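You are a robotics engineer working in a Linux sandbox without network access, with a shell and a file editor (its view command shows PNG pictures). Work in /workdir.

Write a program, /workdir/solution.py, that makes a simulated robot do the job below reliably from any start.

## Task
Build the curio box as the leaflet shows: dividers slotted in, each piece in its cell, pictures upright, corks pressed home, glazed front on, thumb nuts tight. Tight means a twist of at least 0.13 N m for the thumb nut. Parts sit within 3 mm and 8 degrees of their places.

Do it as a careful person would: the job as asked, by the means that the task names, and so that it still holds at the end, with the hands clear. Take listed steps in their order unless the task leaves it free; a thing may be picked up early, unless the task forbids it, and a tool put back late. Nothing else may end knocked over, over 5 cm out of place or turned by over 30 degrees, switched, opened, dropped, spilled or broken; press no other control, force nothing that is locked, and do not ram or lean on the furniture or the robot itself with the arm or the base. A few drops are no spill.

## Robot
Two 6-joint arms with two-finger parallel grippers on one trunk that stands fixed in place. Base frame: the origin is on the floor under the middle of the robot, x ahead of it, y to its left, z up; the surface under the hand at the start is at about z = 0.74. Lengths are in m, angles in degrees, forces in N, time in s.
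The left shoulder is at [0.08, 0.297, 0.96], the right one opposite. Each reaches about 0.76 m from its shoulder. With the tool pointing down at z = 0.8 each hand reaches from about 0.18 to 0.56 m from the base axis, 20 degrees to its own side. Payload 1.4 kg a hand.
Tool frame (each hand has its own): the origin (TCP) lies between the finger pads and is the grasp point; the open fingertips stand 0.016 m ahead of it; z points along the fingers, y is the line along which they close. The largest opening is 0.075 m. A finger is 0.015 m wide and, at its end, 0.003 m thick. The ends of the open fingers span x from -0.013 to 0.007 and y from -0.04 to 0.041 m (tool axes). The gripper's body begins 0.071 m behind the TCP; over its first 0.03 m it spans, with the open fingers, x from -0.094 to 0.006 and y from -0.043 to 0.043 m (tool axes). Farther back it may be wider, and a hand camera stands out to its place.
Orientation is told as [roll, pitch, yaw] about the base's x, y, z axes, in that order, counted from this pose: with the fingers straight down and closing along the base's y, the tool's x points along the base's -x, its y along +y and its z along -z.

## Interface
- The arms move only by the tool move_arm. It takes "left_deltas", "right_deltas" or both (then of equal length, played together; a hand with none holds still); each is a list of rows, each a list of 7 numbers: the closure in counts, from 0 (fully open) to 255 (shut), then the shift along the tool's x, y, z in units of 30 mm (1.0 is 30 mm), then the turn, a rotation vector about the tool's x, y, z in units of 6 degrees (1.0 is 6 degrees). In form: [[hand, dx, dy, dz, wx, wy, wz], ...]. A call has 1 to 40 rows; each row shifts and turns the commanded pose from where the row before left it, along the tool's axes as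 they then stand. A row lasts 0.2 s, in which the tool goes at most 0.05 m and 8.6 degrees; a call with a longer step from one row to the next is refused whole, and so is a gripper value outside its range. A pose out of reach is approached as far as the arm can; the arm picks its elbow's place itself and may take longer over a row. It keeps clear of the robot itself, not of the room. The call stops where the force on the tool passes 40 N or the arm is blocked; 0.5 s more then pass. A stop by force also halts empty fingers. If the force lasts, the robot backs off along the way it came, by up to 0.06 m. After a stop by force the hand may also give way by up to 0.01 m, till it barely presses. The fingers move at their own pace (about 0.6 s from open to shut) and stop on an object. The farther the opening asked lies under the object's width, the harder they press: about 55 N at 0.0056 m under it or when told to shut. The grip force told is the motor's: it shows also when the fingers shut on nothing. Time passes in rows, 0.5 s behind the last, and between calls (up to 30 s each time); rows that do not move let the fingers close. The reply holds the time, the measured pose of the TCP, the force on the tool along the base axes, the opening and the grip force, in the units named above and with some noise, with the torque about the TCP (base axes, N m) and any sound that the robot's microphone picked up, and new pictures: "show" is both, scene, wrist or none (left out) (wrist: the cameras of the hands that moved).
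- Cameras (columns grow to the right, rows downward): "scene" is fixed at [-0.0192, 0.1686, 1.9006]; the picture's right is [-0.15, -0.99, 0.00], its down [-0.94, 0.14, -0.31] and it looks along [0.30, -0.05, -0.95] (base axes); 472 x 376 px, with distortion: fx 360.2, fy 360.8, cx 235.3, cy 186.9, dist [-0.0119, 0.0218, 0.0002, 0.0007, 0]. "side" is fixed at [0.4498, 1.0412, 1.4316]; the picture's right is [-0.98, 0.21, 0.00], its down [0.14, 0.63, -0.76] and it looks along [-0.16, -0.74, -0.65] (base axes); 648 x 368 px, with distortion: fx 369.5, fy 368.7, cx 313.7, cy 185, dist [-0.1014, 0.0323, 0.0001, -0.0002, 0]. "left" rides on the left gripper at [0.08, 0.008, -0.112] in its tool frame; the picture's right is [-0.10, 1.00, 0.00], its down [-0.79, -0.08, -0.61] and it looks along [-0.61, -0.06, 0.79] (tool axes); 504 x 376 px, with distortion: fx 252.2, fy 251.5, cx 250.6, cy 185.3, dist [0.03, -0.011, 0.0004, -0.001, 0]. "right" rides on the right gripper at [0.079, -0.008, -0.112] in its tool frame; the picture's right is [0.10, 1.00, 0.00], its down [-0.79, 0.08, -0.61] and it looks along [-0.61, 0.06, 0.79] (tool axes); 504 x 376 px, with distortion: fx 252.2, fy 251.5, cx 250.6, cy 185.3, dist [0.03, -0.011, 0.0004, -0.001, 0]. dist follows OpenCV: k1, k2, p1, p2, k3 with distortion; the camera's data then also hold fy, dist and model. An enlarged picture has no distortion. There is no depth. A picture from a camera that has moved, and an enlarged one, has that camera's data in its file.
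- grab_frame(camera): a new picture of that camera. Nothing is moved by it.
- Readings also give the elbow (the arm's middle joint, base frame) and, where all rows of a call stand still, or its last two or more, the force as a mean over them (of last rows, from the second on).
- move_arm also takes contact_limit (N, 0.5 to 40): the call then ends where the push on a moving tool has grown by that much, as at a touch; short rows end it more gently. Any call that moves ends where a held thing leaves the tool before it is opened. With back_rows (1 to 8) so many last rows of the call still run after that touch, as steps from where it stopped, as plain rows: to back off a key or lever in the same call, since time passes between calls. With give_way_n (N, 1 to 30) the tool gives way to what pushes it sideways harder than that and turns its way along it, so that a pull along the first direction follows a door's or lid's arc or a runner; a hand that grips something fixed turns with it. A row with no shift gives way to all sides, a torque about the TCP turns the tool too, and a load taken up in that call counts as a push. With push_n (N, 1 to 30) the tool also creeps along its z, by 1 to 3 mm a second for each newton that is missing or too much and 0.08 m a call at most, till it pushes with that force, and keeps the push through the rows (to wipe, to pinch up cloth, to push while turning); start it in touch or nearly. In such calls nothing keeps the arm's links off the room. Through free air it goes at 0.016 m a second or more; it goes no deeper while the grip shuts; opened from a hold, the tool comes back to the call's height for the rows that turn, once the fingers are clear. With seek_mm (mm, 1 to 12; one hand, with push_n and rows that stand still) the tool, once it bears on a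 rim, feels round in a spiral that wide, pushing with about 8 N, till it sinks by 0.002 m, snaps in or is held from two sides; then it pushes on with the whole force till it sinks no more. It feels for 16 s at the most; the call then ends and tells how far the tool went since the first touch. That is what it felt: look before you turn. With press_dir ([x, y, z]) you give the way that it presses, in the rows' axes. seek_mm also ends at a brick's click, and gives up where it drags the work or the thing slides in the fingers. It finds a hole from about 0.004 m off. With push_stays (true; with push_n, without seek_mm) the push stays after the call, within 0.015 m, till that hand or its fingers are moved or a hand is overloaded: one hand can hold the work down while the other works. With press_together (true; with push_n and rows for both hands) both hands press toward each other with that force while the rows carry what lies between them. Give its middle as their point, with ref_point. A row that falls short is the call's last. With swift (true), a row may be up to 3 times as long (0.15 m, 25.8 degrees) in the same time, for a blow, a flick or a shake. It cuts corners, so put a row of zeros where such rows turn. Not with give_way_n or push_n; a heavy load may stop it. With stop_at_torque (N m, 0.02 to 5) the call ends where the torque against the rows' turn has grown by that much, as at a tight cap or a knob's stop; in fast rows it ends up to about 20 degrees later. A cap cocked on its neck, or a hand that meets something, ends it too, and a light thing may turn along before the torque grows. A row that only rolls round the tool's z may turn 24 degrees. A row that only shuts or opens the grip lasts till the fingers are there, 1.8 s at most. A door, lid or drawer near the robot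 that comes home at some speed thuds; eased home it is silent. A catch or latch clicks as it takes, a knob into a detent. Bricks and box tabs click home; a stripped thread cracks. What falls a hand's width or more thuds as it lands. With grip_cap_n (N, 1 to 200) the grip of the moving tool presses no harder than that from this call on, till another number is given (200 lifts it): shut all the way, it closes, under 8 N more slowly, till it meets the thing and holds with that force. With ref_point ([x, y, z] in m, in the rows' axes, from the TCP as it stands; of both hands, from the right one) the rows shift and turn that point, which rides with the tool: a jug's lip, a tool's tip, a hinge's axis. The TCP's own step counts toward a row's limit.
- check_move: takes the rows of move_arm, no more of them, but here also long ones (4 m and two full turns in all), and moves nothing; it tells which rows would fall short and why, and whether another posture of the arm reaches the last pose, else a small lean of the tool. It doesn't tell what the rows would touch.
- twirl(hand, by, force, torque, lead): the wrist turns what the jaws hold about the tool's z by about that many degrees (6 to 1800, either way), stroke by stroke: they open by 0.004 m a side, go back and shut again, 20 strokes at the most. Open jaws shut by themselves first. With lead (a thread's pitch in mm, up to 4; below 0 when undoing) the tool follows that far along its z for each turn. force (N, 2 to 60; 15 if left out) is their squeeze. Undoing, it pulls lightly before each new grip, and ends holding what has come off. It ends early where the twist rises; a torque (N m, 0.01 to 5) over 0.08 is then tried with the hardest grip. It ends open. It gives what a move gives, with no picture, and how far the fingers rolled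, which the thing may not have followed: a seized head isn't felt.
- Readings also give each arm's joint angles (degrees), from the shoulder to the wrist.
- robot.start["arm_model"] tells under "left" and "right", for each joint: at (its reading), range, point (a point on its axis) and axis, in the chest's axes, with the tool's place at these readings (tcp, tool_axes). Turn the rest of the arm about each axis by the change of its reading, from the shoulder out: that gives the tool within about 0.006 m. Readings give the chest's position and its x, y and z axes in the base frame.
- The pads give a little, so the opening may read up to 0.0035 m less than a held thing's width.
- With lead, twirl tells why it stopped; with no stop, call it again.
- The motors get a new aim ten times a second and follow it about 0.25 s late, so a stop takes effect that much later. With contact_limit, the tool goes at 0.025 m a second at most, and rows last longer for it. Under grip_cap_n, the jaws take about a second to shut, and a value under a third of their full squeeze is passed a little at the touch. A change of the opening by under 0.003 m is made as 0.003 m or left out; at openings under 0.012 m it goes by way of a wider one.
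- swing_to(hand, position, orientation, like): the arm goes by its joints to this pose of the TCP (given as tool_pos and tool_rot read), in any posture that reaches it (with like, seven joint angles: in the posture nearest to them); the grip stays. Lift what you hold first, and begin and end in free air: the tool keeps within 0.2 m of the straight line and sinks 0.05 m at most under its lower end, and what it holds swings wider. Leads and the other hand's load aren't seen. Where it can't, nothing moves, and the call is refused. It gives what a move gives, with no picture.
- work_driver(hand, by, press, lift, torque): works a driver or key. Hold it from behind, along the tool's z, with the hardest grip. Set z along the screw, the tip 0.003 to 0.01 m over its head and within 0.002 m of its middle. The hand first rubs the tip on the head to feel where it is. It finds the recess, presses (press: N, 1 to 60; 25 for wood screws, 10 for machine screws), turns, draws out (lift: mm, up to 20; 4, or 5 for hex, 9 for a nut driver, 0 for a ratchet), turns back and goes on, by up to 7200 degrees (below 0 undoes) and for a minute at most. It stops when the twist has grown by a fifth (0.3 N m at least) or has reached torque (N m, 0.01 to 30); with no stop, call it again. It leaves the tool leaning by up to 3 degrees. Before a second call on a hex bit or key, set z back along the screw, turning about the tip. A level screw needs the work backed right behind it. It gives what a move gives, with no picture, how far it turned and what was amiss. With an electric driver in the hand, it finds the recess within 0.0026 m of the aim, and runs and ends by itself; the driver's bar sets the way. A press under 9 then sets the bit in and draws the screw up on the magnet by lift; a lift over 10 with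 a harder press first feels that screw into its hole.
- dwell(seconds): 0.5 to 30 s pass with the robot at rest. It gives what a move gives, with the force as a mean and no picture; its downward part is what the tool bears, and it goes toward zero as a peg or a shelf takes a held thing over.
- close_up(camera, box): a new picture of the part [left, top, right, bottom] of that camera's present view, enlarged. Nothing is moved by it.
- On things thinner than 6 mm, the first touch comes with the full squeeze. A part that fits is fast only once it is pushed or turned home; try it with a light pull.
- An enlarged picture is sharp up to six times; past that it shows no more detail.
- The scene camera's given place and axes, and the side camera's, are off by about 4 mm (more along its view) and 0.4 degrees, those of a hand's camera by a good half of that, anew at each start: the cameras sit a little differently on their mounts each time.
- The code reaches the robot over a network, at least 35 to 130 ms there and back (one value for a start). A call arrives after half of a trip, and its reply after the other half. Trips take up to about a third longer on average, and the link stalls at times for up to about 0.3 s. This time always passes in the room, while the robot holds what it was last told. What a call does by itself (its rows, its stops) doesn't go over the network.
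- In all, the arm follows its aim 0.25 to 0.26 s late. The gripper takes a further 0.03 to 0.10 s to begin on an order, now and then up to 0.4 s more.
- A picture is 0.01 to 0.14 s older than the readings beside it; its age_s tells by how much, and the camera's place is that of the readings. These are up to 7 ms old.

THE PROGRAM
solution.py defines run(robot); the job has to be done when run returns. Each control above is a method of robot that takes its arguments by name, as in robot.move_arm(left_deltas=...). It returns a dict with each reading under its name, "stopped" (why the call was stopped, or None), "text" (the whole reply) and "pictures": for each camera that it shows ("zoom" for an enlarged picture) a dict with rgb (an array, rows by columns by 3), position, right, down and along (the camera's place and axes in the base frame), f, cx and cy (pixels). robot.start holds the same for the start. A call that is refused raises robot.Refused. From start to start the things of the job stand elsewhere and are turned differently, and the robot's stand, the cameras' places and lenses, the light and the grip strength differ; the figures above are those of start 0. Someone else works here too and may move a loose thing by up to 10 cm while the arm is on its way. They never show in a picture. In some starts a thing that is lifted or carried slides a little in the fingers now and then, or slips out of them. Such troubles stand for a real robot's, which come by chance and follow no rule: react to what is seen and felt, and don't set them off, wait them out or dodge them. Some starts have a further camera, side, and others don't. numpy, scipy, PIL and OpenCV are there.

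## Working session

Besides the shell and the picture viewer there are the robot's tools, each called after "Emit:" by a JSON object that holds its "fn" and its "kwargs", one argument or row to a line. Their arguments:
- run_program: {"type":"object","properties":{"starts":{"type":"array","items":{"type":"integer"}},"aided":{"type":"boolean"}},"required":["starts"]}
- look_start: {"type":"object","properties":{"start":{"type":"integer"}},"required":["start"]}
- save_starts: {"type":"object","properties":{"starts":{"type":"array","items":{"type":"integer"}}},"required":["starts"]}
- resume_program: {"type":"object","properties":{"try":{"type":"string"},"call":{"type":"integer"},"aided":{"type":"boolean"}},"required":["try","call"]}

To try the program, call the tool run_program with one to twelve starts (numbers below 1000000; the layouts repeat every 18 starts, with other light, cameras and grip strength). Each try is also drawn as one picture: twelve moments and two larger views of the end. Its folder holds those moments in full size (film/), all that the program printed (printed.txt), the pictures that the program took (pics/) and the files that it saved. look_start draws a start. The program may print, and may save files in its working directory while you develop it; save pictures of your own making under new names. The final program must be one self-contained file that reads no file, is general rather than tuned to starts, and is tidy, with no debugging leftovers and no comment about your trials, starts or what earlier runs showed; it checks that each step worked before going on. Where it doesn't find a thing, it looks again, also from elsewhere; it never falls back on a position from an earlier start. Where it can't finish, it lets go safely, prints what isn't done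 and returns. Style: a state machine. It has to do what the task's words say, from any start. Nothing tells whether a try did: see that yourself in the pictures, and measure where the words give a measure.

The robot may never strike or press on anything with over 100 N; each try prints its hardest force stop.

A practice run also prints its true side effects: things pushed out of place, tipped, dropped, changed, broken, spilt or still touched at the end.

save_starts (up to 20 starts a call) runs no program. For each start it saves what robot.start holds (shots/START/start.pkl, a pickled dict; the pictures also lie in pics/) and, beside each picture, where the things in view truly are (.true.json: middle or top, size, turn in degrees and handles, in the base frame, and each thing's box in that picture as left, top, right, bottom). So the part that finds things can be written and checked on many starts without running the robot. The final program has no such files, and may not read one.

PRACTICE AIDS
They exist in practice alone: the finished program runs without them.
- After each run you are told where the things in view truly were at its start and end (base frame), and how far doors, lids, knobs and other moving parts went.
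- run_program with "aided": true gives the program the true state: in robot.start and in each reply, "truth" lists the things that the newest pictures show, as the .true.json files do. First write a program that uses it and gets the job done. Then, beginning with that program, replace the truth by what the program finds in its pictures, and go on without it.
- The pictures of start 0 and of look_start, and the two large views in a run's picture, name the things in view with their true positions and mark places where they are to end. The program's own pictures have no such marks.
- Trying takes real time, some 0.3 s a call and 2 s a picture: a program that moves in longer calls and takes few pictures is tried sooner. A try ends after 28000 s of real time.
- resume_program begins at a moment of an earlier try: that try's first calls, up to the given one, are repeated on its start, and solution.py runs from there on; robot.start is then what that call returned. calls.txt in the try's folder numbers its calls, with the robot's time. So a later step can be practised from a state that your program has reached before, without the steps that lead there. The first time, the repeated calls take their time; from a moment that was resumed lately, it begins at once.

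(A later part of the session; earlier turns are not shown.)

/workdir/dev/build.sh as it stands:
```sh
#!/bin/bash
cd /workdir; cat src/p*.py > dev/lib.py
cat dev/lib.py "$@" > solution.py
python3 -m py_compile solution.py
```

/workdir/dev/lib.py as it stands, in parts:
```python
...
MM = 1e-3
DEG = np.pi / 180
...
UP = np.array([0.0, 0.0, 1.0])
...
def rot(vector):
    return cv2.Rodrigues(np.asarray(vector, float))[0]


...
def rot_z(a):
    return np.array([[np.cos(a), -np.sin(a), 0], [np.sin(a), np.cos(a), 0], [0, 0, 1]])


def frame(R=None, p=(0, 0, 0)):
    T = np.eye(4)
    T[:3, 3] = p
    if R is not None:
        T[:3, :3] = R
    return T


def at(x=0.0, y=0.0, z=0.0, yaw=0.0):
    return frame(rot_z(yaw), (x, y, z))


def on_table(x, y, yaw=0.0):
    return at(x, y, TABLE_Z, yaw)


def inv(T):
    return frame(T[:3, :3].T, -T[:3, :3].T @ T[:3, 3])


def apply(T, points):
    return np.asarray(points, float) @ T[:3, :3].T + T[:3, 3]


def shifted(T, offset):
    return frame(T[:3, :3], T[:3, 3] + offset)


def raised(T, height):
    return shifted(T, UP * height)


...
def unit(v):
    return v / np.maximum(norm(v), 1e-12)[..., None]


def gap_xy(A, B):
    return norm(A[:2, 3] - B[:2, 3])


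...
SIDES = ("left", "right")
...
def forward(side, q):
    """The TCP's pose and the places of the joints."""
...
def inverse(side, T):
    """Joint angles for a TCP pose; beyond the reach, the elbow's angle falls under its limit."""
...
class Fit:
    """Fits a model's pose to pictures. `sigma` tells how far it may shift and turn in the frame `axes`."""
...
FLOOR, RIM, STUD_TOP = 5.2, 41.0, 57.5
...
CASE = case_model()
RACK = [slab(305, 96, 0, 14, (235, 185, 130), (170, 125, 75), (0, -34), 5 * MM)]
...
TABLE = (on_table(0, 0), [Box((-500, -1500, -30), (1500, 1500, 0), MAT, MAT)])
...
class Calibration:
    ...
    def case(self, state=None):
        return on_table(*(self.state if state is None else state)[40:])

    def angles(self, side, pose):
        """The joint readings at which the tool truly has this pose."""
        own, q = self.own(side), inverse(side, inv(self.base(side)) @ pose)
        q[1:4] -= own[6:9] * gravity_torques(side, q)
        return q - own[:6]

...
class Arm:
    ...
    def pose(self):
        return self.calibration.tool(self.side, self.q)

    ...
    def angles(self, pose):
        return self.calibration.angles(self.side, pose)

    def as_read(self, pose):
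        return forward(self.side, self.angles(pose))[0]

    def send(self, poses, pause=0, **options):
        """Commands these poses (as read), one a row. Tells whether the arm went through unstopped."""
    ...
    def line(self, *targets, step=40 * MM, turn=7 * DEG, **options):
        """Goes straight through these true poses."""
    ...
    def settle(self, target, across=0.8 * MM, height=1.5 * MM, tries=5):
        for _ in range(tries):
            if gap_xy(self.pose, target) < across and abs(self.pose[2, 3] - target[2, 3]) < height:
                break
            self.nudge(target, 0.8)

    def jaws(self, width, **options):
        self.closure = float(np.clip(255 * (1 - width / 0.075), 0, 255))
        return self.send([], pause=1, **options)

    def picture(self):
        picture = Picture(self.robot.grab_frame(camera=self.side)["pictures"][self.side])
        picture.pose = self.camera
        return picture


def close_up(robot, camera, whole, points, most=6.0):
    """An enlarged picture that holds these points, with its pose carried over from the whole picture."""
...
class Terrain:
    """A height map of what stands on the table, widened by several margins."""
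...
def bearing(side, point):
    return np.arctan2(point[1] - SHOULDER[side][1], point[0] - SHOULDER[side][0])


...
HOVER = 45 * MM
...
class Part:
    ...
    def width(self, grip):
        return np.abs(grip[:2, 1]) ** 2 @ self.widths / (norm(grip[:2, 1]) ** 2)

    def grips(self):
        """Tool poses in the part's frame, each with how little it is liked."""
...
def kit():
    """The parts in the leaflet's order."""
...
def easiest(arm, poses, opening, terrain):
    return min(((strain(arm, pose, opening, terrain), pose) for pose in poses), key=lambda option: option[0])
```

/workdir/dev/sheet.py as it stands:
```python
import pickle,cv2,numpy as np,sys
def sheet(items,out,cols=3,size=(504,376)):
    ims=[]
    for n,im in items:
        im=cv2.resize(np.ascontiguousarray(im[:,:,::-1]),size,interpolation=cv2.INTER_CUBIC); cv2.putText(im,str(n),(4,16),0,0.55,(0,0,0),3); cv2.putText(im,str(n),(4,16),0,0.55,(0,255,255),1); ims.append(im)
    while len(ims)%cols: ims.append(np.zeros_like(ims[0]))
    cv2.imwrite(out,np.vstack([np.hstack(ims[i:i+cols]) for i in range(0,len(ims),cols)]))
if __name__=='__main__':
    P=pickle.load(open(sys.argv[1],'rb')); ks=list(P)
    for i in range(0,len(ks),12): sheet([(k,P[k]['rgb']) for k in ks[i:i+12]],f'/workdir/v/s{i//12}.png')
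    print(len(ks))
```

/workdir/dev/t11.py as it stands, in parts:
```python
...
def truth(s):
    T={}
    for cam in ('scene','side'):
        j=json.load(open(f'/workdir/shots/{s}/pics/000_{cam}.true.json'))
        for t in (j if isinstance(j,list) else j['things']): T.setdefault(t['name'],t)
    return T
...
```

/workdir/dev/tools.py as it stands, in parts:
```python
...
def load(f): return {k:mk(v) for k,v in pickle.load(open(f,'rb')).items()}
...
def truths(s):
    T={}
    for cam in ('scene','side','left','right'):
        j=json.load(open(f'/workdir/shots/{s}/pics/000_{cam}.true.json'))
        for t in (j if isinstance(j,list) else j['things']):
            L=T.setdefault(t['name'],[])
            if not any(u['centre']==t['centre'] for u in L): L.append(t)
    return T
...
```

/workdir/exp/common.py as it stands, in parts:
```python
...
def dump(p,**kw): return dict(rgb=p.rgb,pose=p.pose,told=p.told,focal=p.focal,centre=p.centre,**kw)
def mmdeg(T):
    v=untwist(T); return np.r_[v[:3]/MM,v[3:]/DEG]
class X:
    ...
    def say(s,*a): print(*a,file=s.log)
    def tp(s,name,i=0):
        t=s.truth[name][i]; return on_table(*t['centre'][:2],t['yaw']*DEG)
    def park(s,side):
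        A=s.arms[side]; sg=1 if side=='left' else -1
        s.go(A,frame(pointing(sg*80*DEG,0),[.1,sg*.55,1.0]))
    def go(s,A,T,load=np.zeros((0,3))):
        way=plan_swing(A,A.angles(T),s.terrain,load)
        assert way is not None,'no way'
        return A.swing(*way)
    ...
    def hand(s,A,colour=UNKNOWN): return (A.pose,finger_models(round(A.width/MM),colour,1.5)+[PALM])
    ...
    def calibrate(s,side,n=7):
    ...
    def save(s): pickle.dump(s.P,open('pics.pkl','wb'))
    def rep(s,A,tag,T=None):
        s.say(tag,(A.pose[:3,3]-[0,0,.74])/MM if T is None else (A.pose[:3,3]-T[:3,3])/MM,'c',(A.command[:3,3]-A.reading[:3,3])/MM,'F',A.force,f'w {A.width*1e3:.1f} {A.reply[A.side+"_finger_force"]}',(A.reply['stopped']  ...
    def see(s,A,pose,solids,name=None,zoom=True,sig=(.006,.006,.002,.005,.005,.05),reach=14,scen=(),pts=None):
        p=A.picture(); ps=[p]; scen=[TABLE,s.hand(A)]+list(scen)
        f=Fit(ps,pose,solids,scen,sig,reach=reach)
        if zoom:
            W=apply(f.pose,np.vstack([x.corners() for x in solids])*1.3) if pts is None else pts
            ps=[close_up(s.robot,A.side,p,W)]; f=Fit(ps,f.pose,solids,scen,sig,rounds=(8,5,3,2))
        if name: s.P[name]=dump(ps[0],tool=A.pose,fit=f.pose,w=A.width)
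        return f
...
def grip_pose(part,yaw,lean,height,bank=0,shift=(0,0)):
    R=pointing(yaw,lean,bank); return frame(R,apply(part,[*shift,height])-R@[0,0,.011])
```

View /workdir/v/s0.png

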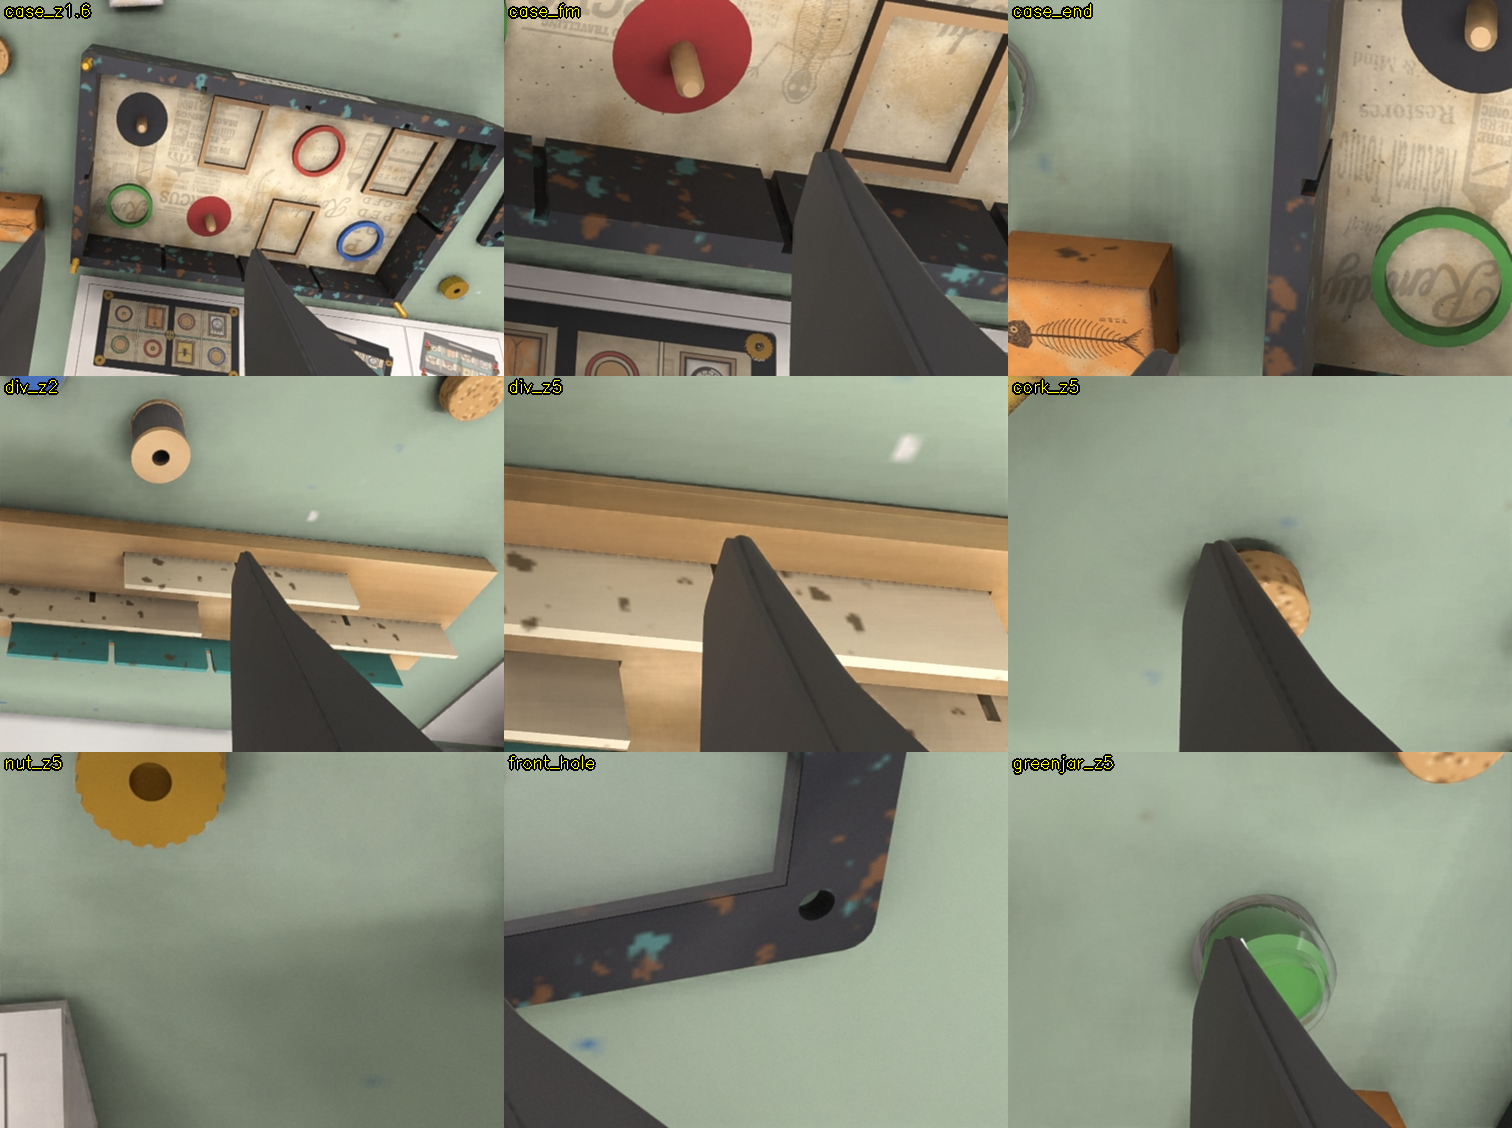

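```bash
cd /workdir; cat > exp/common2.py <<'E'

NAMES={'jar':'{} pigment jar','reel':'{} cotton reel','block':'{} picture block'}
def tname(p): return NAMES[p.kind].format(p.name.split()[0]) if p.kind in NAMES else {'cork':'cork stopper','front':'glazed front'}.get(p.name,p.name)
class Y(X):
    def setup(s):
        s.parts=kit(); T={k:list(v) for k,v in s.truth.items()}; T['short divider'].sort(key=lambda t:t['centre'][0])
        for p in s.parts:
            L=T.get(tname(p),[])
            if L: t=L.pop(0); p.pose=raised(on_table(*t['centre'][:2],t['yaw']*DEG),5*MM*(p.kind=='divider'))
        s.rack=s.tp('long divider'); X.setup(s)
    def bodies(s,but=None): return [(s.cal.case(),CASE),(s.rack,RACK)]+[(o.pose,o.bulk) for o in s.parts if o is not but and o.pose is not None]
    def retile(s,but=None): s.terrain=Terrain(s.bodies(but),s.leaflet)
    def near(s,p,r=.2): return [(o.pose,o.solids) for o in s.parts if o is not p and o.pose is not None and gap_xy(o.pose,p.pose)<r]
    def part(s,name,i=0): return [p for p in s.parts if p.name==name][i]
    def plan(s,p,sides=SIDES):
        s.retile(p); best=(np.inf,); C=s.cal.case()
        for A in (s.arms[k] for k in sides):
            for c,G in p.grips():
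                w=p.width(G)
                c1,T1=easiest(A,[p.pose@at(yaw=t)@G for t in p.turns],w+.014,s.terrain); c2,T2=easiest(A,[C@p.goal@at(yaw=t)@G for t in p.turns],w+.007,s.terrain)
                if c+c1+c2<best[0]: best=(c+c1+c2,A,inv(p.pose)@T1,inv(C)@T2@inv(G),G)
        return best
    def pick(s,p,A,G1,G,cap=25):
        w=p.width(G); A.jaws(min(.075,w+.022)); p.pose=p.pose@G1@inv(G); T=p.pose@G
        s.go(A,raised(T,HOVER)); scen=s.near(p)+([(s.rack,RACK)] if p.kind=='divider' else [])
        f=s.see(A,p.pose,p.solids,p.name+'_hover',sig=(.008,.008,.003,.005,.005,.05 if len(p.turns)<3 else 1e-4),reach=16,scen=scen,zoom=p.kind not in('divider','front'))
        s.say(p.name,'hover',f'{f.score:.2f}',f.count,mmdeg(inv(p.pose)@f.pose)); 
        if f.score>.5: p.pose=f.pose
        T=p.pose@G; A.line(raised(T,.018)); A.settle(raised(T,.018),1.5*MM,3*MM); A.send([shifted(A.command,T[:3,3]-A.pose[:3,3])],pause=1); A.settle(T,1.2*MM); s.rep(A,'at',T)
        A.jaws(0,grip_cap_n=cap); s.rep(A,'shut',T)
        held=inv(A.pose)@p.pose
        A.line(raised(T,HOVER+.01)); s.rep(A,'lifted',T)
        return s.inhand(A,p,held,'_held')
    def inhand(s,A,p,held,tag,scen=()):
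        P=A.pose@held; pic=A.picture(); scen=[TABLE,s.hand(A)]+list(scen)
        sig=[.003,.003,.003,.03,.06,.03]
        f=Fit([pic],P,p.solids,scen,sig,axes=A.pose,reach=8)
        z=pic
        if p.kind not in('divider','front'):
            z=close_up(s.robot,A.side,pic,apply(f.pose,p.points*1.2)); f=Fit([z],f.pose,p.solids,scen,sig,axes=A.pose,rounds=(10,6,4,3,2))
        s.P[p.name+tag]=dump(z,tool=A.pose,fit=f.pose,w=A.width)
        s.say('inhand',f'{f.score:.2f}',f.count,mmdeg(inv(A.pose)@f.pose@inv(held)))
        return inv(A.pose)@f.pose if f.score>.4 else held
    def aim(s,A,p,held,goal,high):
        s.go(A,raised(s.cal.case()@goal,high+.03)@inv(held),apply(held,p.points)); T=raised(s.cal.case()@goal,high)@inv(held); A.line(T); A.settle(T,1.5*MM)
        pic=A.picture(); c=s.cal.case(); scen=[TABLE,s.hand(A),(A.pose@held,p.bulk)]+[(o.pose,o.solids) for o in s.parts if o.placed]
        f=Fit([pic],c,CASE,scen,[.004]*3+[.01]*3,axes=c@goal,reach=10)
        s.P[p.name+'_aim']=dump(pic,tool=A.pose,fit=f.pose,w=A.width)
        s.say('aim',f'{f.score:.2f}',f.count,mmdeg(inv(c@goal)@f.pose@goal))
        return f.pose@goal
E
cat > exp/e5.py <<'E'
def run(robot):
    x=Y(robot); x.setup(); rng=np.random.default_rng(1)
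    try:
        x.park('left'); x.park('right'); x.calibrate('right')
        for name in ('green jar','fish block','red reel'):
            p=x.part(name); _,A,G1,goal,G=x.plan(p,['right']); x.say(name,'q',A.angles(x.cal.case()@goal@G)/DEG)
            held=x.pick(p,A,G1,G); depth=p.entry-FLOOR*MM
            W=x.aim(A,p,held,goal,depth+.012); held=x.inhand(A,p,held,'_held2',[(W@inv(goal),CASE)])
            where=lambda:mmdeg(frame(None,-W[:3,3])@A.pose@held@frame(W[:3,:3].T))
            def above(off):
                T=shifted(W,[*off,depth+.003])@inv(held); A.line(raised(T,.006)); A.line(T); A.settle(T,.5*MM,1*MM,4); return T
            for off in (0,0,1,1,2,2):
                a=rng.uniform(0,6.28); o=off*MM*np.array([np.cos(a),np.sin(a)]); above(o); w0=where()
                base=A.command; A.send([raised(base,-k*(depth+.007)/4) for k in (1,2,3,4)]); w1=where(); F=A.force; base=A.command
                out=[]
                for r in (3,5,8):
                    if where()[2]<1.5: break
                    A.send([shifted(base,r*MM*np.array([np.cos(t),np.sin(t),0])) for t in np.arange(12)*np.pi/3]+[base]); out.append(where()[:3])
                x.say('off',o/MM,'above',w0,'down',w1[:3],F,*out)
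            for off in (1.5,2.5):
                a=rng.uniform(0,6.28); o=off*MM*np.array([np.cos(a),np.sin(a)]); above(o); w0=where(); t0=A.reply['time']
                A.send([],pause=2,push_n=6,seek_mm=5,press_dir=[float(v) for v in -A.command[2,:3]]); x.say('seek',w0[:3],where(),A.force,A.reply['time']-t0,A.reply['stopped'],A.reply['text'][:300].replace('\n','|'))
                A.command=A.reading
            above([0,0]); A.send([raised(A.command,-depth-.006)]); x.say('final',where()); A.jaws(A.width+.008); A.line(raised(A.pose,.07)); p.pose=x.cal.case()@goal; p.placed=True
            x.P[name+'_after']=dump(A.picture())
    finally: x.save()
E
dev/build.sh exp/common.py exp/common2.py exp/e5.py
```

```text
(no output)
```

Emit:
{"fn": "run_program", "kwargs": {
  "starts": [11],
  "aided": true
}}

```text
start 11: the program crashed; ended at 190 s after 112 calls; force stops 0; side effects: none; picture: runs/014_start11/film.png
truly, at the start (base frame, m): black curio case middle [0.384, 0.129, 0.769], turned -91.0 degrees; long divider middle [0.561, -0.233, 0.762], turned -89.0 degrees; short divider middle [0.526, -0.154, 0.762], turned -89.0 degrees; short divider middle [0.528, -0.314, 0.762], turned -89.0 degrees; short divider middle [0.493, -0.234, 0.762], turned -89.0 degrees; red pigment jar middle [0.263, 0.266, 0.751], turned -52.0 degrees; blue pigment jar middle [0.397, -0.352, 0.751], turned 60.0 degrees; green pigment jar middle [0.384, -0.082, 0.751], turned -3.0 degrees; red cotton reel middle [0.301, -0.177, 0.755], turned -61.0 degrees; black cotton reel middle [0.423, -0.294, 0.755], turned 72.0 degrees; fish picture block middle [0.435, -0.056, 0.753], turned -177.0 degrees; bee picture block middle [0.328, -0.247, 0.753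], turned 150.0 degrees; watch picture block middle [0.266, 0.019, 0.753], turned -80.0 degrees; glazed front middle [0.318, 0.461, 0.753], turned -84.0 degrees; cork stopper middle [0.249, 0.17, 0.748], turned 129.0 degrees; cork stopper middle [0.383, -0.163, 0.748], turned -6.0 degrees
truly, at the end (base frame, m): black curio case middle [0.384, 0.129, 0.769], turned -91.0 degrees; long divider middle [0.561, -0.233, 0.762], turned -89.0 degrees; short divider middle [0.526, -0.154, 0.762], turned -89.0 degrees; short divider middle [0.528, -0.314, 0.762], turned -89.0 degrees; short divider middle [0.493, -0.234, 0.762], turned -89.0 degrees; red pigment jar middle [0.263, 0.266, 0.751], turned -52.0 degrees; blue pigment jar middle [0.397, -0.352, 0.751], turned 60.0 degrees; green pigment jar middle [0.415, 0.032, 0.758], turned 40.0 degrees; red cotton reel middle [0.301, -0.177, 0.755], turned -61.0 degrees; black cotton reel middle [0.423, -0.294, 0.755], turned 72.0 degrees; fish picture block middle [0.435, -0.056, 0.753], turned -177.0 degrees; bee picture block middle [0.328, -0.247, 0.753], turned 150.0 degrees; watch picture block middle [0.266, 0.019, 0.753], turned -80.0 degrees; glazed front middle [0.318, 0.461, 0.753], turned -84.0 degrees; cork stopper middle [0.249, 0.17, 0.748], turned 129.0 degrees; cork stopper middle [0.383, -0.163, 0.748], turned -6.0 degrees
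Traceback (most recent call last):
  File "solution.py", line 1009, in run
    p=x.part(name); _,A,G1,goal,G=x.plan(p,['right']); x.say(name,'q',A.angles(x.cal.case()@goal@G)/DEG)
                    ^^^^^^^^^^^^^
ValueError: not enough values to unpack (expected 5, got 1)
```

```bash
cd /workdir; cat runs/014_start11/log.txt; python3 dev/sheet.py runs/014_start11/pics.pkl; python3 - <<'E'
import pickle,sys
sys.path.insert(0,'dev')
from sheet import sheet
P=pickle.load(open('runs/014_start11/pics.pkl','rb'))
sheet([(k,P[k]['rgb']) for k in P if not k.startswith('cal')],'v/s0.png')
E
```

```text
right off [-0.1 -0.   0.4  1.  -0.8 -2.8] sag [ 1.5  2.1 57. ] base [ 6.9 -0.6  2.2] [-1.  -0.3] mount [ 0.9 -0.5 -0.2] [-0.1 -0.  -0.1]
green jar q [ 42.3  50.4  79.3  34.1 -14.6 -42. ]
green jar hover 0.89 71 [-2.6 -0.6  2.2 -0.1  0.2 -0. ]
at [-0.4 -1.   0.2] c [ 0.2 -1.  -2.9] F [-0.1 -0.3  0.4] w 50.0 0.0 
shut [-1.2 -2.5 -1.1] c [ 1.   0.5 -1.5] F [-2.5 -1.3  1.3] w 26.0 23.9 
lifted [-1.4 -2.  53.1] c [1.3 1.9 2. ] F [ 0.6 -0.1 -3.1] w 26.0 23.7 
inhand 0.64 61 [ 1.3 -0.9  0.7 -0.2 -0.5  0.1]
aim 0.73 357 [ 0.7  1.7 -0.4  0.  -0.1  0.2]
inhand 0.13 54 [ 0.9  1.1 -0.8 -0.8 -0.2  0.2]
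off [-0. -0.] above [-0.2 -0.5  8.3 -0.2  0.1 -0. ] down [-0.2 -0.4  6.5] [-1.1 -2.2  4.1] [-0.3 -1.1  1.9] [-0.4 -1.1  1.8] [-0.3 -1.2  1.8]
off [ 0. -0.] above [-0.5 -0.9  7.1 -0.1 -0.1 -0.1] down [-0.2 -1.   6. ] [-0.7 -0.9  2.1] [-0.3 -1.3  2.5] [-0.4 -1.3  2.6] [-0.2 -1.4  2.3]
off [0.6 0.8] above [ 1.1  0.7  8.3  0.  -0.1  0. ] down [1.  1.  6.3] [ 0.7 -1.2  5.4] [1.2 1.5 6.1] [1.7 2.4 6.6] [2.7 3.8 6.1]
off [ 0.9 -0.3] above [ 0.6 -0.6  7.3  0.  -0.   0.1] down [ 1.  -0.8  6.4] [-1.8 -1.   4.3] [ 0.9 -0.2  6.4] [2.6 1.7 6.1] [3.3 2.6 6.1]
off [-0.8  1.9] above [-0.5  1.9  7.5  0.  -0.  -0.1] down [-0.6  2.3  6.3] [ 0.8 -0.9  5.6] [-0.3  2.8  6.6] [0.5 3.2 6.4] [0.9 4.5 6.2]
off [-1.8  0.9] above [-1.6  1.2  7.5  0.  -0.2  0.1] down [-1.8  1.4  6.6] [ 0.5 -1.   5.7] [-1.8  1.7  6.6] [-1.5  2.4  6.5] [1.4 7.5 6.7]
seek [ 0.8 -2.1  7.1] [-0.5 -1.9  1.4  0.7 -0.9 -0.7] [-1.5 -2.2  6. ] 17.799999999999983 None time: 159.6|left_tool_pos: [0.0994, 0.5504, 1.0012]|left_tool_rot: [0.2, -0.4, 80.0]|left_ft_force: [0.4, -0.5, -0.1]|left_mean force: [0.07, 0.09, -0.1]|left_wrist_torque: [0.03, -0.02, 0.0]|left_width: 0.075|left_finger_force: 0.1|left_joint angles: [-80.8, 5.3, 0.0, 94.2, 80.2, 90.2, -0.7]|left_e
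seek [-1.1 -1.6  3.2] [ 2.3 -2.4 -1.6  3.9  0.3  1.4] [-1.   1.   8.9] 17.599999999999994 None time: 182.1|left_tool_pos: [0.0994, 0.5504, 1.0012]|left_tool_rot: [0.2, -0.4, 80.0]|left_ft_force: [0.5, 0.7, -0.1]|left_mean force: [0.02, 0.12, -0.04]|left_wrist_torque: [0.01, -0.01, 0.03]|left_width: 0.075|left_finger_force: 0.0|left_joint angles: [-80.8, 5.2, 0.0, 94.2, 80.2, 90.2, -0.7]|left_
final [-0.7 -2.6  0.4 -0.6  0.  -0.1]
12
```

View /workdir/v/s0.png

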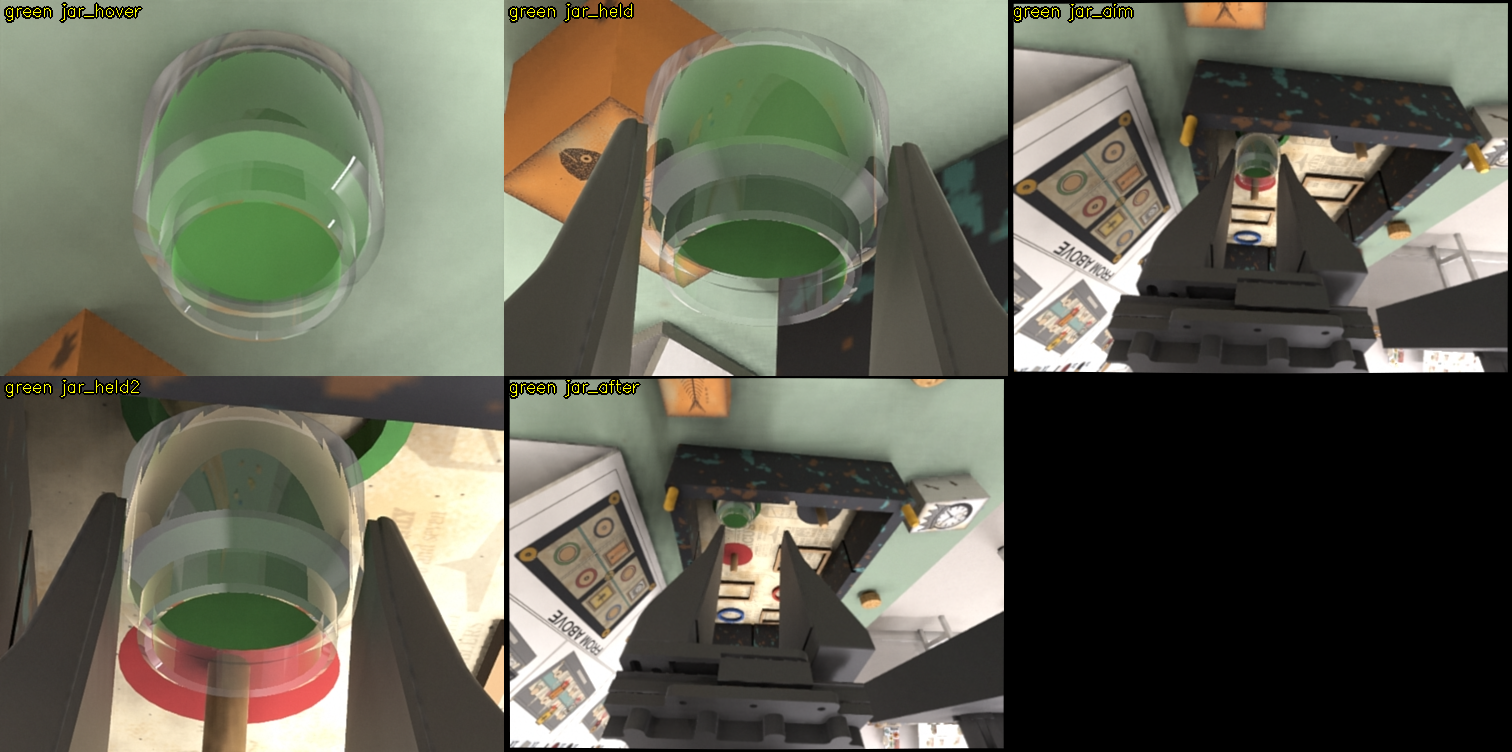

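```bash
cd /workdir; python3 - <<'E'
import sys; sys.path.insert(0,'dev')
from tools import *
for k,v in truths(11).items(): print(k,{a:b for a,b in v[0].items() if a not in('name','box')})
E
cat > exp/e6.py <<'E'
def tipped(W,low,tilt,back,z,side=0.):
    d=unit(np.array([*low,0.])); n=np.cross(UP,d); piv=np.array([*low,0.])
    return W@frame(None,piv-d*back+n*side+UP*z)@frame(rot(n*tilt))@frame(None,-piv)
def run(robot):
    x=Y(robot); x.setup(); rng=np.random.default_rng(1)
    try:
        x.park('left'); x.park('right'); x.calibrate('right')
        for name in ('green jar','fish block','red reel'):
            p=x.part(name)
            if p.kind=='block': p.turns=[0,np.pi]
            _,A,G1,goal,G=x.plan(p,['right']); x.say(name,'q',A.angles(x.cal.case()@goal@G)/DEG)
            held=x.pick(p,A,G1,G); depth=p.entry-FLOOR*MM
            W=x.aim(A,p,held,goal,depth+.012); held=x.inhand(A,p,held,'_held2',[(W@inv(goal),CASE)])
            where=lambda:mmdeg(frame(None,-W[:3,3])@A.pose@held@frame(W[:3,:3].T))
            H=inv(held)
            for off in (0,1,2,2,2,3,3,3):
                a=rng.uniform(0,6.28); o=off*MM*np.array([np.cos(a),np.sin(a),0]); V=shifted(W,o)
                if p.kind=='reel':
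                    T=raised(V,depth+.004)@H; A.line(raised(T,.006)); A.line(T); A.settle(T,.5*MM,1*MM,4); w0=where()
                    b=A.command; A.send([shifted(b,[r*MM*np.cos(t),r*MM*np.sin(t),-z*MM]) for t,r,z in zip(np.arange(18)*np.pi/3,np.linspace(1,5,18),np.linspace(4,10,18))]+[raised(b,-.01)]); w1=where()
                    A.send([raised(b,-depth-.008)]); x.say('off',o[:2]/MM,w0[:3],w1[:3],where(),A.force); A.line(raised(T,.003)); continue
                low=G[:2,0]*0+unit(G[:2,0])*.014 if p.kind=='jar' else np.sign(G[:2,0]+G[:2,1])*[.015,.02]
                t=7*DEG; back=.003 if p.kind=='jar' else .004
                T=tipped(V,low,t,back,depth+.004)@H; A.line(raised(T,.006)); A.line(T); A.settle(T,.8*MM,1.5*MM,3); w0=where()
                E=inv(A.as_read(T))@A.command; E=A.command[:3,3]-A.as_read(T)[:3,3]
                S=lambda *a:shifted(A.as_read(tipped(V,low,*a)@H),E)
                A.send([S(t,back,depth),S(t,back,depth-.005)]+[S(t,b,depth-.005,s) for b,s in zip(np.linspace(back,-.004,6),(.003,-.003)*3)]); w1=where(); F1=A.force
                A.send([S(tt,-.004,depth-.006,s) for tt,s in zip(np.linspace(t,0,4),(.003,-.003)*2)]+[S(0,b,-.004,s) for b,s in zip(np.linspace(-.003,0,4),(.002,-.002,.001,0))]); 
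                x.say('off',o[:2]/MM,w0[:3],w1[:3],F1,where(),A.force)
                A.line(raised(W,depth+.008)@H)
            T=raised(W,depth+.003)@H; A.line(T); A.settle(T,.5*MM)
            if p.kind=='reel': A.send([raised(A.command,-depth-.006)])
            else:
                V=W; E=0; A.send([S(t,back,depth+.003),S(t,back,depth),S(t,back,depth-.005)]+[S(t,b,depth-.005,s) for b,s in zip(np.linspace(back,-.004,6),(.003,-.003)*3)]+[S(tt,-.004,depth-.006,s) for tt,s in zip(np.linspace(t,0,4),(.003,-.003)*2)]+[S(0,b,-.004,s) for b,s in zip(np.linspace(-.003,0,4),(.002,-.002,.001,0))])
            x.say('final',where()); x.inhand(A,p,held,'_held3',[(W@inv(goal),CASE)]); A.jaws(A.width+.008); A.line(raised(A.pose,.07)); p.pose=x.cal.case()@goal; p.placed=True
            r=robot.grab_frame(camera='right'); x.say([t for t in r['truth'] if t['name'] in(tname(p),'black curio case')])
    finally: x.save()
E
dev/build.sh exp/common.py exp/common2.py exp/e6.py
```

```text
black curio case {'centre': [0.384, 0.129, 0.769], 'size': [0.271, 0.143, 0.058], 'yaw': -91.0, 'tilt': 0, 'foot_top_z': [0.74, 0.797]}
long divider {'centre': [0.561, -0.233, 0.762], 'size': [0.258, 0.003, 0.035], 'yaw': -89.0, 'tilt': 0, 'foot_top_z': [0.745, 0.78]}
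short divider {'centre': [0.526, -0.154, 0.762], 'size': [0.13, 0.003, 0.035], 'yaw': -89.0, 'tilt': 0, 'foot_top_z': [0.745, 0.78]}
red pigment jar {'centre': [0.263, 0.266, 0.751], 'size': [0.028, 0.028, 0.023], 'yaw': -52.0, 'tilt': 0, 'foot_top_z': [0.74, 0.763]}
blue pigment jar {'centre': [0.397, -0.352, 0.751], 'size': [0.028, 0.028, 0.023], 'yaw': 60.0, 'tilt': 0, 'foot_top_z': [0.74, 0.763]}
green pigment jar {'centre': [0.384, -0.082, 0.751], 'size': [0.028, 0.028, 0.023], 'yaw': -3.0, 'tilt': 0, 'foot_top_z': [0.74, 0.763]}
red cotton reel {'centre': [0.301, -0.177, 0.755], 'size': [0.025, 0.025, 0.03], 'yaw': -61.0, 'tilt': 0, 'foot_top_z': [0.74, 0.77]}
black cotton reel {'centre': [0.423, -0.294, 0.755], 'size': [0.025, 0.025, 0.03], 'yaw': 72.0, 'tilt': 0, 'foot_top_z': [0.74, 0.77]}
fish picture block {'centre': [0.435, -0.056, 0.753], 'size': [0.03, 0.04, 0.026], 'yaw': -177.0, 'tilt': 0, 'foot_top_z': [0.74, 0.766]}
bee picture block {'centre': [0.328, -0.247, 0.753], 'size': [0.03, 0.04, 0.026], 'yaw': 150.0, 'tilt': 0, 'foot_top_z': [0.74, 0.766]}
watch picture block {'centre': [0.266, 0.019, 0.753], 'size': [0.03, 0.04, 0.026], 'yaw': -80.0, 'tilt': 0, 'foot_top_z': [0.74, 0.766]}
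glazed front {'centre': [0.318, 0.461, 0.753], 'size': [0.285, 0.157, 0.027], 'yaw': -84.0, 'tilt': 0, 'foot_top_z': [0.74, 0.767]}
cork stopper {'centre': [0.249, 0.17, 0.748], 'size': [0.023, 0.023, 0.016], 'yaw': 129.0, 'tilt': 0, 'foot_top_z': [0.74, 0.756]}
```

Emit:
{"fn": "run_program", "kwargs": {
  "starts": [11],
  "aided": true
}}

```text
start 11: the program ran to its end; ended at 311 s after 263 calls; force stops 0; side effects: none; picture: runs/015_start11/film.png
truly, at the start (base frame, m): black curio case middle [0.384, 0.129, 0.769], turned -91.0 degrees; long divider middle [0.561, -0.233, 0.762], turned -89.0 degrees; short divider middle [0.526, -0.154, 0.762], turned -89.0 degrees; short divider middle [0.528, -0.314, 0.762], turned -89.0 degrees; short divider middle [0.493, -0.234, 0.762], turned -89.0 degrees; red pigment jar middle [0.263, 0.266, 0.751], turned -52.0 degrees; blue pigment jar middle [0.397, -0.352, 0.751], turned 60.0 degrees; green pigment jar middle [0.384, -0.082, 0.751], turned -3.0 degrees; red cotton reel middle [0.301, -0.177, 0.755], turned -61.0 degrees; black cotton reel middle [0.423, -0.294, 0.755], turned 72.0 degrees; fish picture block middle [0.435, -0.056, 0.753], turned -177.0 degrees; bee picture block middle [0.328, -0.247, 0.753], turned 150.0 degrees; watch picture block middle [0.266, 0.019, 0.753], turned -80.0 degrees; glazed front middle [0.318, 0.461, 0.753], turned -84.0 degrees; cork stopper middle [0.249, 0.17, 0.748], turned 129.0 degrees; cork stopper middle [0.383, -0.163, 0.748], turned -6.0 degrees
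truly, at the end (base frame, m): black curio case middle [0.377, 0.122, 0.769], turned -94.0 degrees; long divider middle [0.561, -0.233, 0.762], turned -89.0 degrees; short divider middle [0.526, -0.154, 0.762], turned -89.0 degrees; short divider middle [0.528, -0.314, 0.762], turned -89.0 degrees; short divider middle [0.493, -0.234, 0.762], turned -89.0 degrees; red pigment jar middle [0.263, 0.266, 0.751], turned -52.0 degrees; blue pigment jar middle [0.397, -0.352, 0.751], turned 60.0 degrees; green pigment jar middle [0.402, 0.024, 0.761], turned 39.0 degrees; red cotton reel middle [0.421, 0.107, 0.766], turned -82.0 degrees; black cotton reel middle [0.423, -0.294, 0.755], turned 72.0 degrees; fish picture block middle [0.346, 0.087, 0.764], turned 87.0 degrees; bee picture block middle [0.328, -0.247, 0.753], turned 150.0 degrees; watch picture block middle [0.266, 0.019, 0.753], turned -80.0 degrees; glazed front middle [0.318, 0.461, 0.753], turned -84.0 degrees; cork stopper middle [0.249, 0.17, 0.748], turned 129.0 degrees; cork stopper middle [0.383, -0.163, 0.748], turned -6.0 degrees
```

```bash
cd /workdir; cat runs/015_start11/log.txt
```

```text
right off [-0.   0.1  0.3  1.  -0.7 -2.6] sag [ 1.3  3.2 52.1] base [ 7.5 -1.4  1.3] [-0.9 -0.5] mount [ 1.  -0.3 -0.5] [-0.  -0.  -0.1]
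green jar q [ 42.3  50.4  79.2  34.2 -14.6 -42. ]
green jar hover 0.88 72 [-2.8 -2.   1.9 -0.1  0.1  0. ]
at [-0.4 -0.2 -0.1] c [ 0.2 -1.2 -2.1] F [-1.7 -2.6  0.8] w 50.0 0.1 
shut [-0.3 -1.7 -0.9] c [ 0.1  0.3 -1.2] F [-0.2 -1.1  1.7] w 26.0 22.9 
lifted [-1.2 -1.  52.2] c [1.1 0.9 2.8] F [-0.2  0.5 -0.9] w 26.0 22.3 
inhand 0.67 58 [ 0.8 -1.1  1.2  0.1 -2.2  0. ]
aim 0.75 396 [ 0.5  1.2  0.4 -0.1 -0.1  0.3]
inhand 0.57 53 [ 0.3 -0.1 -0.  -0.2 -0.8  0.1]
off [-0. -0.] [-0.1  2.5 10.9] [1.3 2.5 6. ] [2.3 2.2 1.9] [0.9 1.7 5.7 1.  0.  0. ] [-1.6 -1.9  4.2]
off [ 1.  -0.3] [ 0.8  2.7 11. ] [3.3 1.9 6.3] [3.6 4.4 0.6] [ 2.4  1.4  5.7  1.2 -0.2  0.1] [-2.8 -2.3  2.7]
off [1.2 1.6] [ 1.2  4.8 11.2] [2.3 4.2 6.3] [5.5 4.7 1. ] [2.7 2.8 5.9 0.8 0.  0.3] [-2.2 -2.   3. ]
off [ 1.9 -0.6] [ 2.7  2.5 10.6] [4.3 2.1 5.8] [2.9 3.2 2.8] [ 3.6  1.   6.1  1.1 -0.4 -0. ] [-1.  -2.1  2.6]
off [-0.8  1.9] [-1.2  5.1 11.9] [0.5 3.2 6.4] [2.7 1.8 2.8] [-0.4  4.1  5.7  1.2 -0.3  0.1] [-1.4 -1.4  4.8]
off [-2.7  1.4] [-2.9  4.   9.5] [-0.3  4.6  6.8] [2.9 3.  1.4] [-0.9  1.5  6.   0.6 -0.2  0.1] [-1.8 -2.   2.8]
off [ 1.4 -2.7] [ 2.5  1.1 11.6] [3.3 0.3 5.5] [-2.3 -1.5  1.7] [2.1 1.  6.  1.  0.  0.3] [-2.5 -2.4  3.3]
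off [-2.5  1.6] [-2.   4.4 10.4] [-1.   4.7  7.1] [4.9 3.6 1. ] [-1.6  5.3  5.9  1.4 -0.2  0.3] [-2.2 -2.1  3.7]
final [-0.   2.2  5.8  1.2  0.   0.3]
inhand 0.65 34 [ 0.3 -0.  -1.  -0.1  1.1  0. ]
[{'name': 'black curio case', 'centre': [0.384, 0.129, 0.769], 'size': [0.271, 0.143, 0.058], 'yaw': -91.0, 'tilt': 0, 'foot_top_z': [0.74, 0.797]}, {'name': 'green pigment jar', 'centre': [0.414, 0.033, 0.761], 'size': [0.028, 0.028, 0.023], 'yaw': 43.0, 'tilt': 15, 'foot_top_z': [0.745, 0.777]}]
fish block q [56.5 53.2 72.7 40.9 16.6 58.7]
fish block hover 0.46 95 [ 0.1  1.3 -1.4 -0.  -0.  -0.4]
at [-0.6 -0.8 -0.8] c [-0.9  0.2 -0.8] F [ 0.   0.1 -0.1] w 52.1 0.0 
shut [-1.4 -0.6 -2.4] c [-0.1 -0.   0.8] F [-1.   0.6 -0.4] w 29.5 22.6 
lifted [-2.  -0.4 50.3] c [2.  0.3 4.7] F [-1.9  0.2 -1.9] w 29.5 23.3 
inhand 0.62 65 [ 1.9  1.6  0.6  0.1  1.6 -0.4]
aim 0.89 553 [ 0.5 -0.9 -0.3 -0.1 -0.1 -0. ]
inhand 0.73 45 [ 0.1 -0.  -0.8  0.  -0.5  0.2]
off [-0. -0.] [ 4.1 -4.2  9.8] [-0.   1.8  3.8] [-3.  -4.9  0.6] [ 1.1  0.6  0.8 -0.1 -0.7 -0. ] [0.3 0.1 2.7]
off [1.  0.2] [ 4.2 -2.1 10.8] [2.3 1.5 4.5] [-2.6 -6.4  1.1] [ 4.1  0.9  4.4 -0.4 -1.5 -0.1] [ 0.3 -0.5  4.4]
off [ 0. -2.] [ 2.4 -4.7 11.8] [ 1.6 -2.6  6.5] [-1.8 -3.5  1.3] [ 3.1 -3.3  5.4 -0.5 -0.8  0.3] [-0.6  0.3  4.4]
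off [-1.9 -0.5] [ 1.  -2.6 12.6] [ 0.  -1.4  6.2] [-3.2 -8.4  2.3] [-0.3  0.3  0.6  0.  -0.7 -0.1] [-0.1  0.5  2.8]
off [-1.   1.8] [ 2.3 -0.2 13.3] [-1.3  1.6  3.7] [-0.7 -5.1  0.3] [ 0.6  0.5  0.7 -0.2 -0.7 -0.2] [-0.3  0.4  2.5]
off [ 0.7 -2.9] [ 3.1 -5.  11.9] [ 2.1 -2.4  6.4] [-0.3 -4.5  1.8] [ 3.7 -2.9  5.2 -0.3 -1.2  0.2] [-1.2 -1.3  4.5]
off [-1.   2.8] [ 2.  -0.1 12.6] [-0.6  1.8  3.5] [-0.4 -3.   1.3] [ 1.1  0.7  0.5 -0.1 -0.7 -0. ] [0.6 0.4 3.6]
off [-2.9  0.9] [ 0.3 -2.2 11.3] [-2.1  1.7  3.6] [-1.7 -3.4  0.5] [-0.3  0.4  0.4 -0.2 -0.7  0. ] [-0.9 -0.9  2.7]
final [ 4.  -2.7  5.4 -0.3 -1.2  0.1]
inhand 0.79 29 [ 0.1  0.1  0.1  0.1  0.9 -0.3]
[{'name': 'black curio case', 'centre': [0.384, 0.129, 0.769], 'size': [0.271, 0.143, 0.058], 'yaw': -91.0, 'tilt': 0, 'foot_top_z': [0.74, 0.797]}, {'name': 'fish picture block', 'centre': [0.355, 0.093, 0.764], 'size': [0.03, 0.04, 0.026], 'yaw': 90.0, 'tilt': 0, 'foot_top_z': [0.751, 0.778]}]
red reel q [49.6 58.7 62.1 38.1  6.8 22.4]
red reel hover 0.74 139 [-3.5 -1.6  2.  -0.1 -0.4  0. ]
at [-0.1 -0.1  0.8] c [-2.3  2.1  0.4] F [0.4 0.2 0.6] w 47.3 0.0 
shut [-1.2 -0.5 -0.3] c [-1.2  2.4  1.5] F [0.1 0.5 0.8] w 24.5 21.7 
lifted [-2.6 -3.1 50.8] c [2.5 3.  4.3] F [ 1.1 -0.6 -2.2] w 24.5 22.3 
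inhand 0.46 114 [ 0.5  0.7  1.  -0.2 -0.2  0. ]
aim 0.86 584 [-1.3  0.6  0.  -0.1 -0.   0.2]
inhand 0.55 113 [-0.3  0.3  0.   0.6  0.  -0.2]
off [0. 0.] [-0.6  0.4 25.1] [-0.4  3.6 21.7] [ 3.   5.5 18.8  1.1 -1.2 -0.1] [1.3 0.5 5.7]
off [-0.8  0.6] [ 0.1  0.9 26.9] [ 1.3  4.4 19.7] [ 4.4  6.9 18.1  1.3 -1.2  0.2] [-1.1 -1.6  3.7]
off [0.6 1.9] [ 0.6  2.1 25.7] [ 3.3  4.4 19.4] [ 4.1  5.8 17.7  0.6 -0.9 -0.2] [-0.6 -0.2  7.1]
off [-0.2  2. ] [ 0.5  2.8 26.2] [ 1.3  4.2 21.9] [ 5.4  9.1 18.   1.9 -1.3 -0.2] [-0.1 -0.3  2.4]
off [-0. -2.] [-0.3 -2.3 26.3] [ 1.9 -0.6 20.3] [ 3.8  1.9  8.8  0.9 -0.9 -0.2] [3.8 4.1 3.6]
off [-0.6  2.9] [-0.2  4.3 26.9] [-0.6  4.2 19.1] [ 3.4  7.1  9.8  1.1 -0.9  0.1] [2.7 3.4 0.7]
off [-3.   0.3] [-3.1  0.3 26.1] [-1.7  1.7 18.2] [ 1.3  5.2 15.6  1.1 -1.1 -0.1] [1.6 1.9 5.5]
off [ 3.  -0.4] [ 2.8 -0.5 24.7] [ 4.7  0.9 16.3] [ 8.3  5.1  8.   1.4 -1.2  0.3] [-0.4 -0.1  1.7]
final [ 5.3  6.4 13.9  1.8 -1.3  0.1]
inhand 0.12 101 [-4.6 -1.8 -2.8 -1.2 -1.6  0.5]
[{'name': 'black curio case', 'centre': [0.377, 0.122, 0.769], 'size': [0.271, 0.143, 0.058], 'yaw': -94.0, 'tilt': 0, 'foot_top_z': [0.74, 0.797]}, {'name': 'red cotton reel', 'centre': [0.421, 0.107, 0.766], 'size': [0.025, 0.025, 0.03], 'yaw': -82.0, 'tilt': 43, 'foot_top_z': [0.743, 0.789]}]
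```

```bash
cd /workdir; cat > exp/e7.py <<'E'
def run(robot):
    x=Y(robot); x.setup(); rng=np.random.default_rng(1); D=[]
    try:
        x.park('left'); x.park('right'); x.calibrate('right'); A=x.arms['right']; c=x.cal.case()
        T=grip_pose(c,bearing('right',c[:3,3])+20*DEG,20*DEG,.075); A.jaws(.028); x.go(A,T); A.settle(T); home=A.command; last=[c]
        def rec(tag):
            pic=A.picture(); f=Fit([pic],c,CASE,[TABLE,x.hand(A)],[.004]*3+[.01]*3,axes=A.pose,rounds=(6,3,2))
            D.append(dict(tag=tag,t=A.reply['time'],cmd=A.command,read=A.reading,pose=A.pose,true=c@inv(f.pose)@A.pose,score=f.score,F=A.force,J=A.reply['right_joint angles']))
        rec('start'); b=bearing('right',T[:3,3]); axes=[rot_z(b)[:,0],rot_z(b)[:,1],UP]
        for k,ax in enumerate(axes):
            for v in [1,2,3,4,5,6,5,4,3,2,1,0,-1,-2,-3,-4,-5,-6,-5,-4,-3,-2,-1,0]:
                A.send([shifted(home,ax*v*MM)]); rec(f'ramp{k}')
        for k in range(4): A.send([],pause=5); rec('wait')
        for mode in range(3):
            for k in range(14):
                o=rng.uniform(-3,3,3)*MM; P=shifted(home,o); q=inverse('right',P)
                if mode==0: A.send([P])
                if mode==1: A.send([forward('right',q+a*DEG*np.array([1,1,-1,1,1,1]))[0] for a in (.6,-.6,.45,-.45,.3,-.3,.15,-.15,0)])
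                if mode==2: A.send([raised(P,.008),raised(P,.008),raised(P,.004),P])
                rec(f'mode{mode}')
    finally: pickle.dump(D,open('fine.pkl','wb'))
E
dev/build.sh exp/common.py exp/common2.py exp/e7.py
```

```text
(no output)
```

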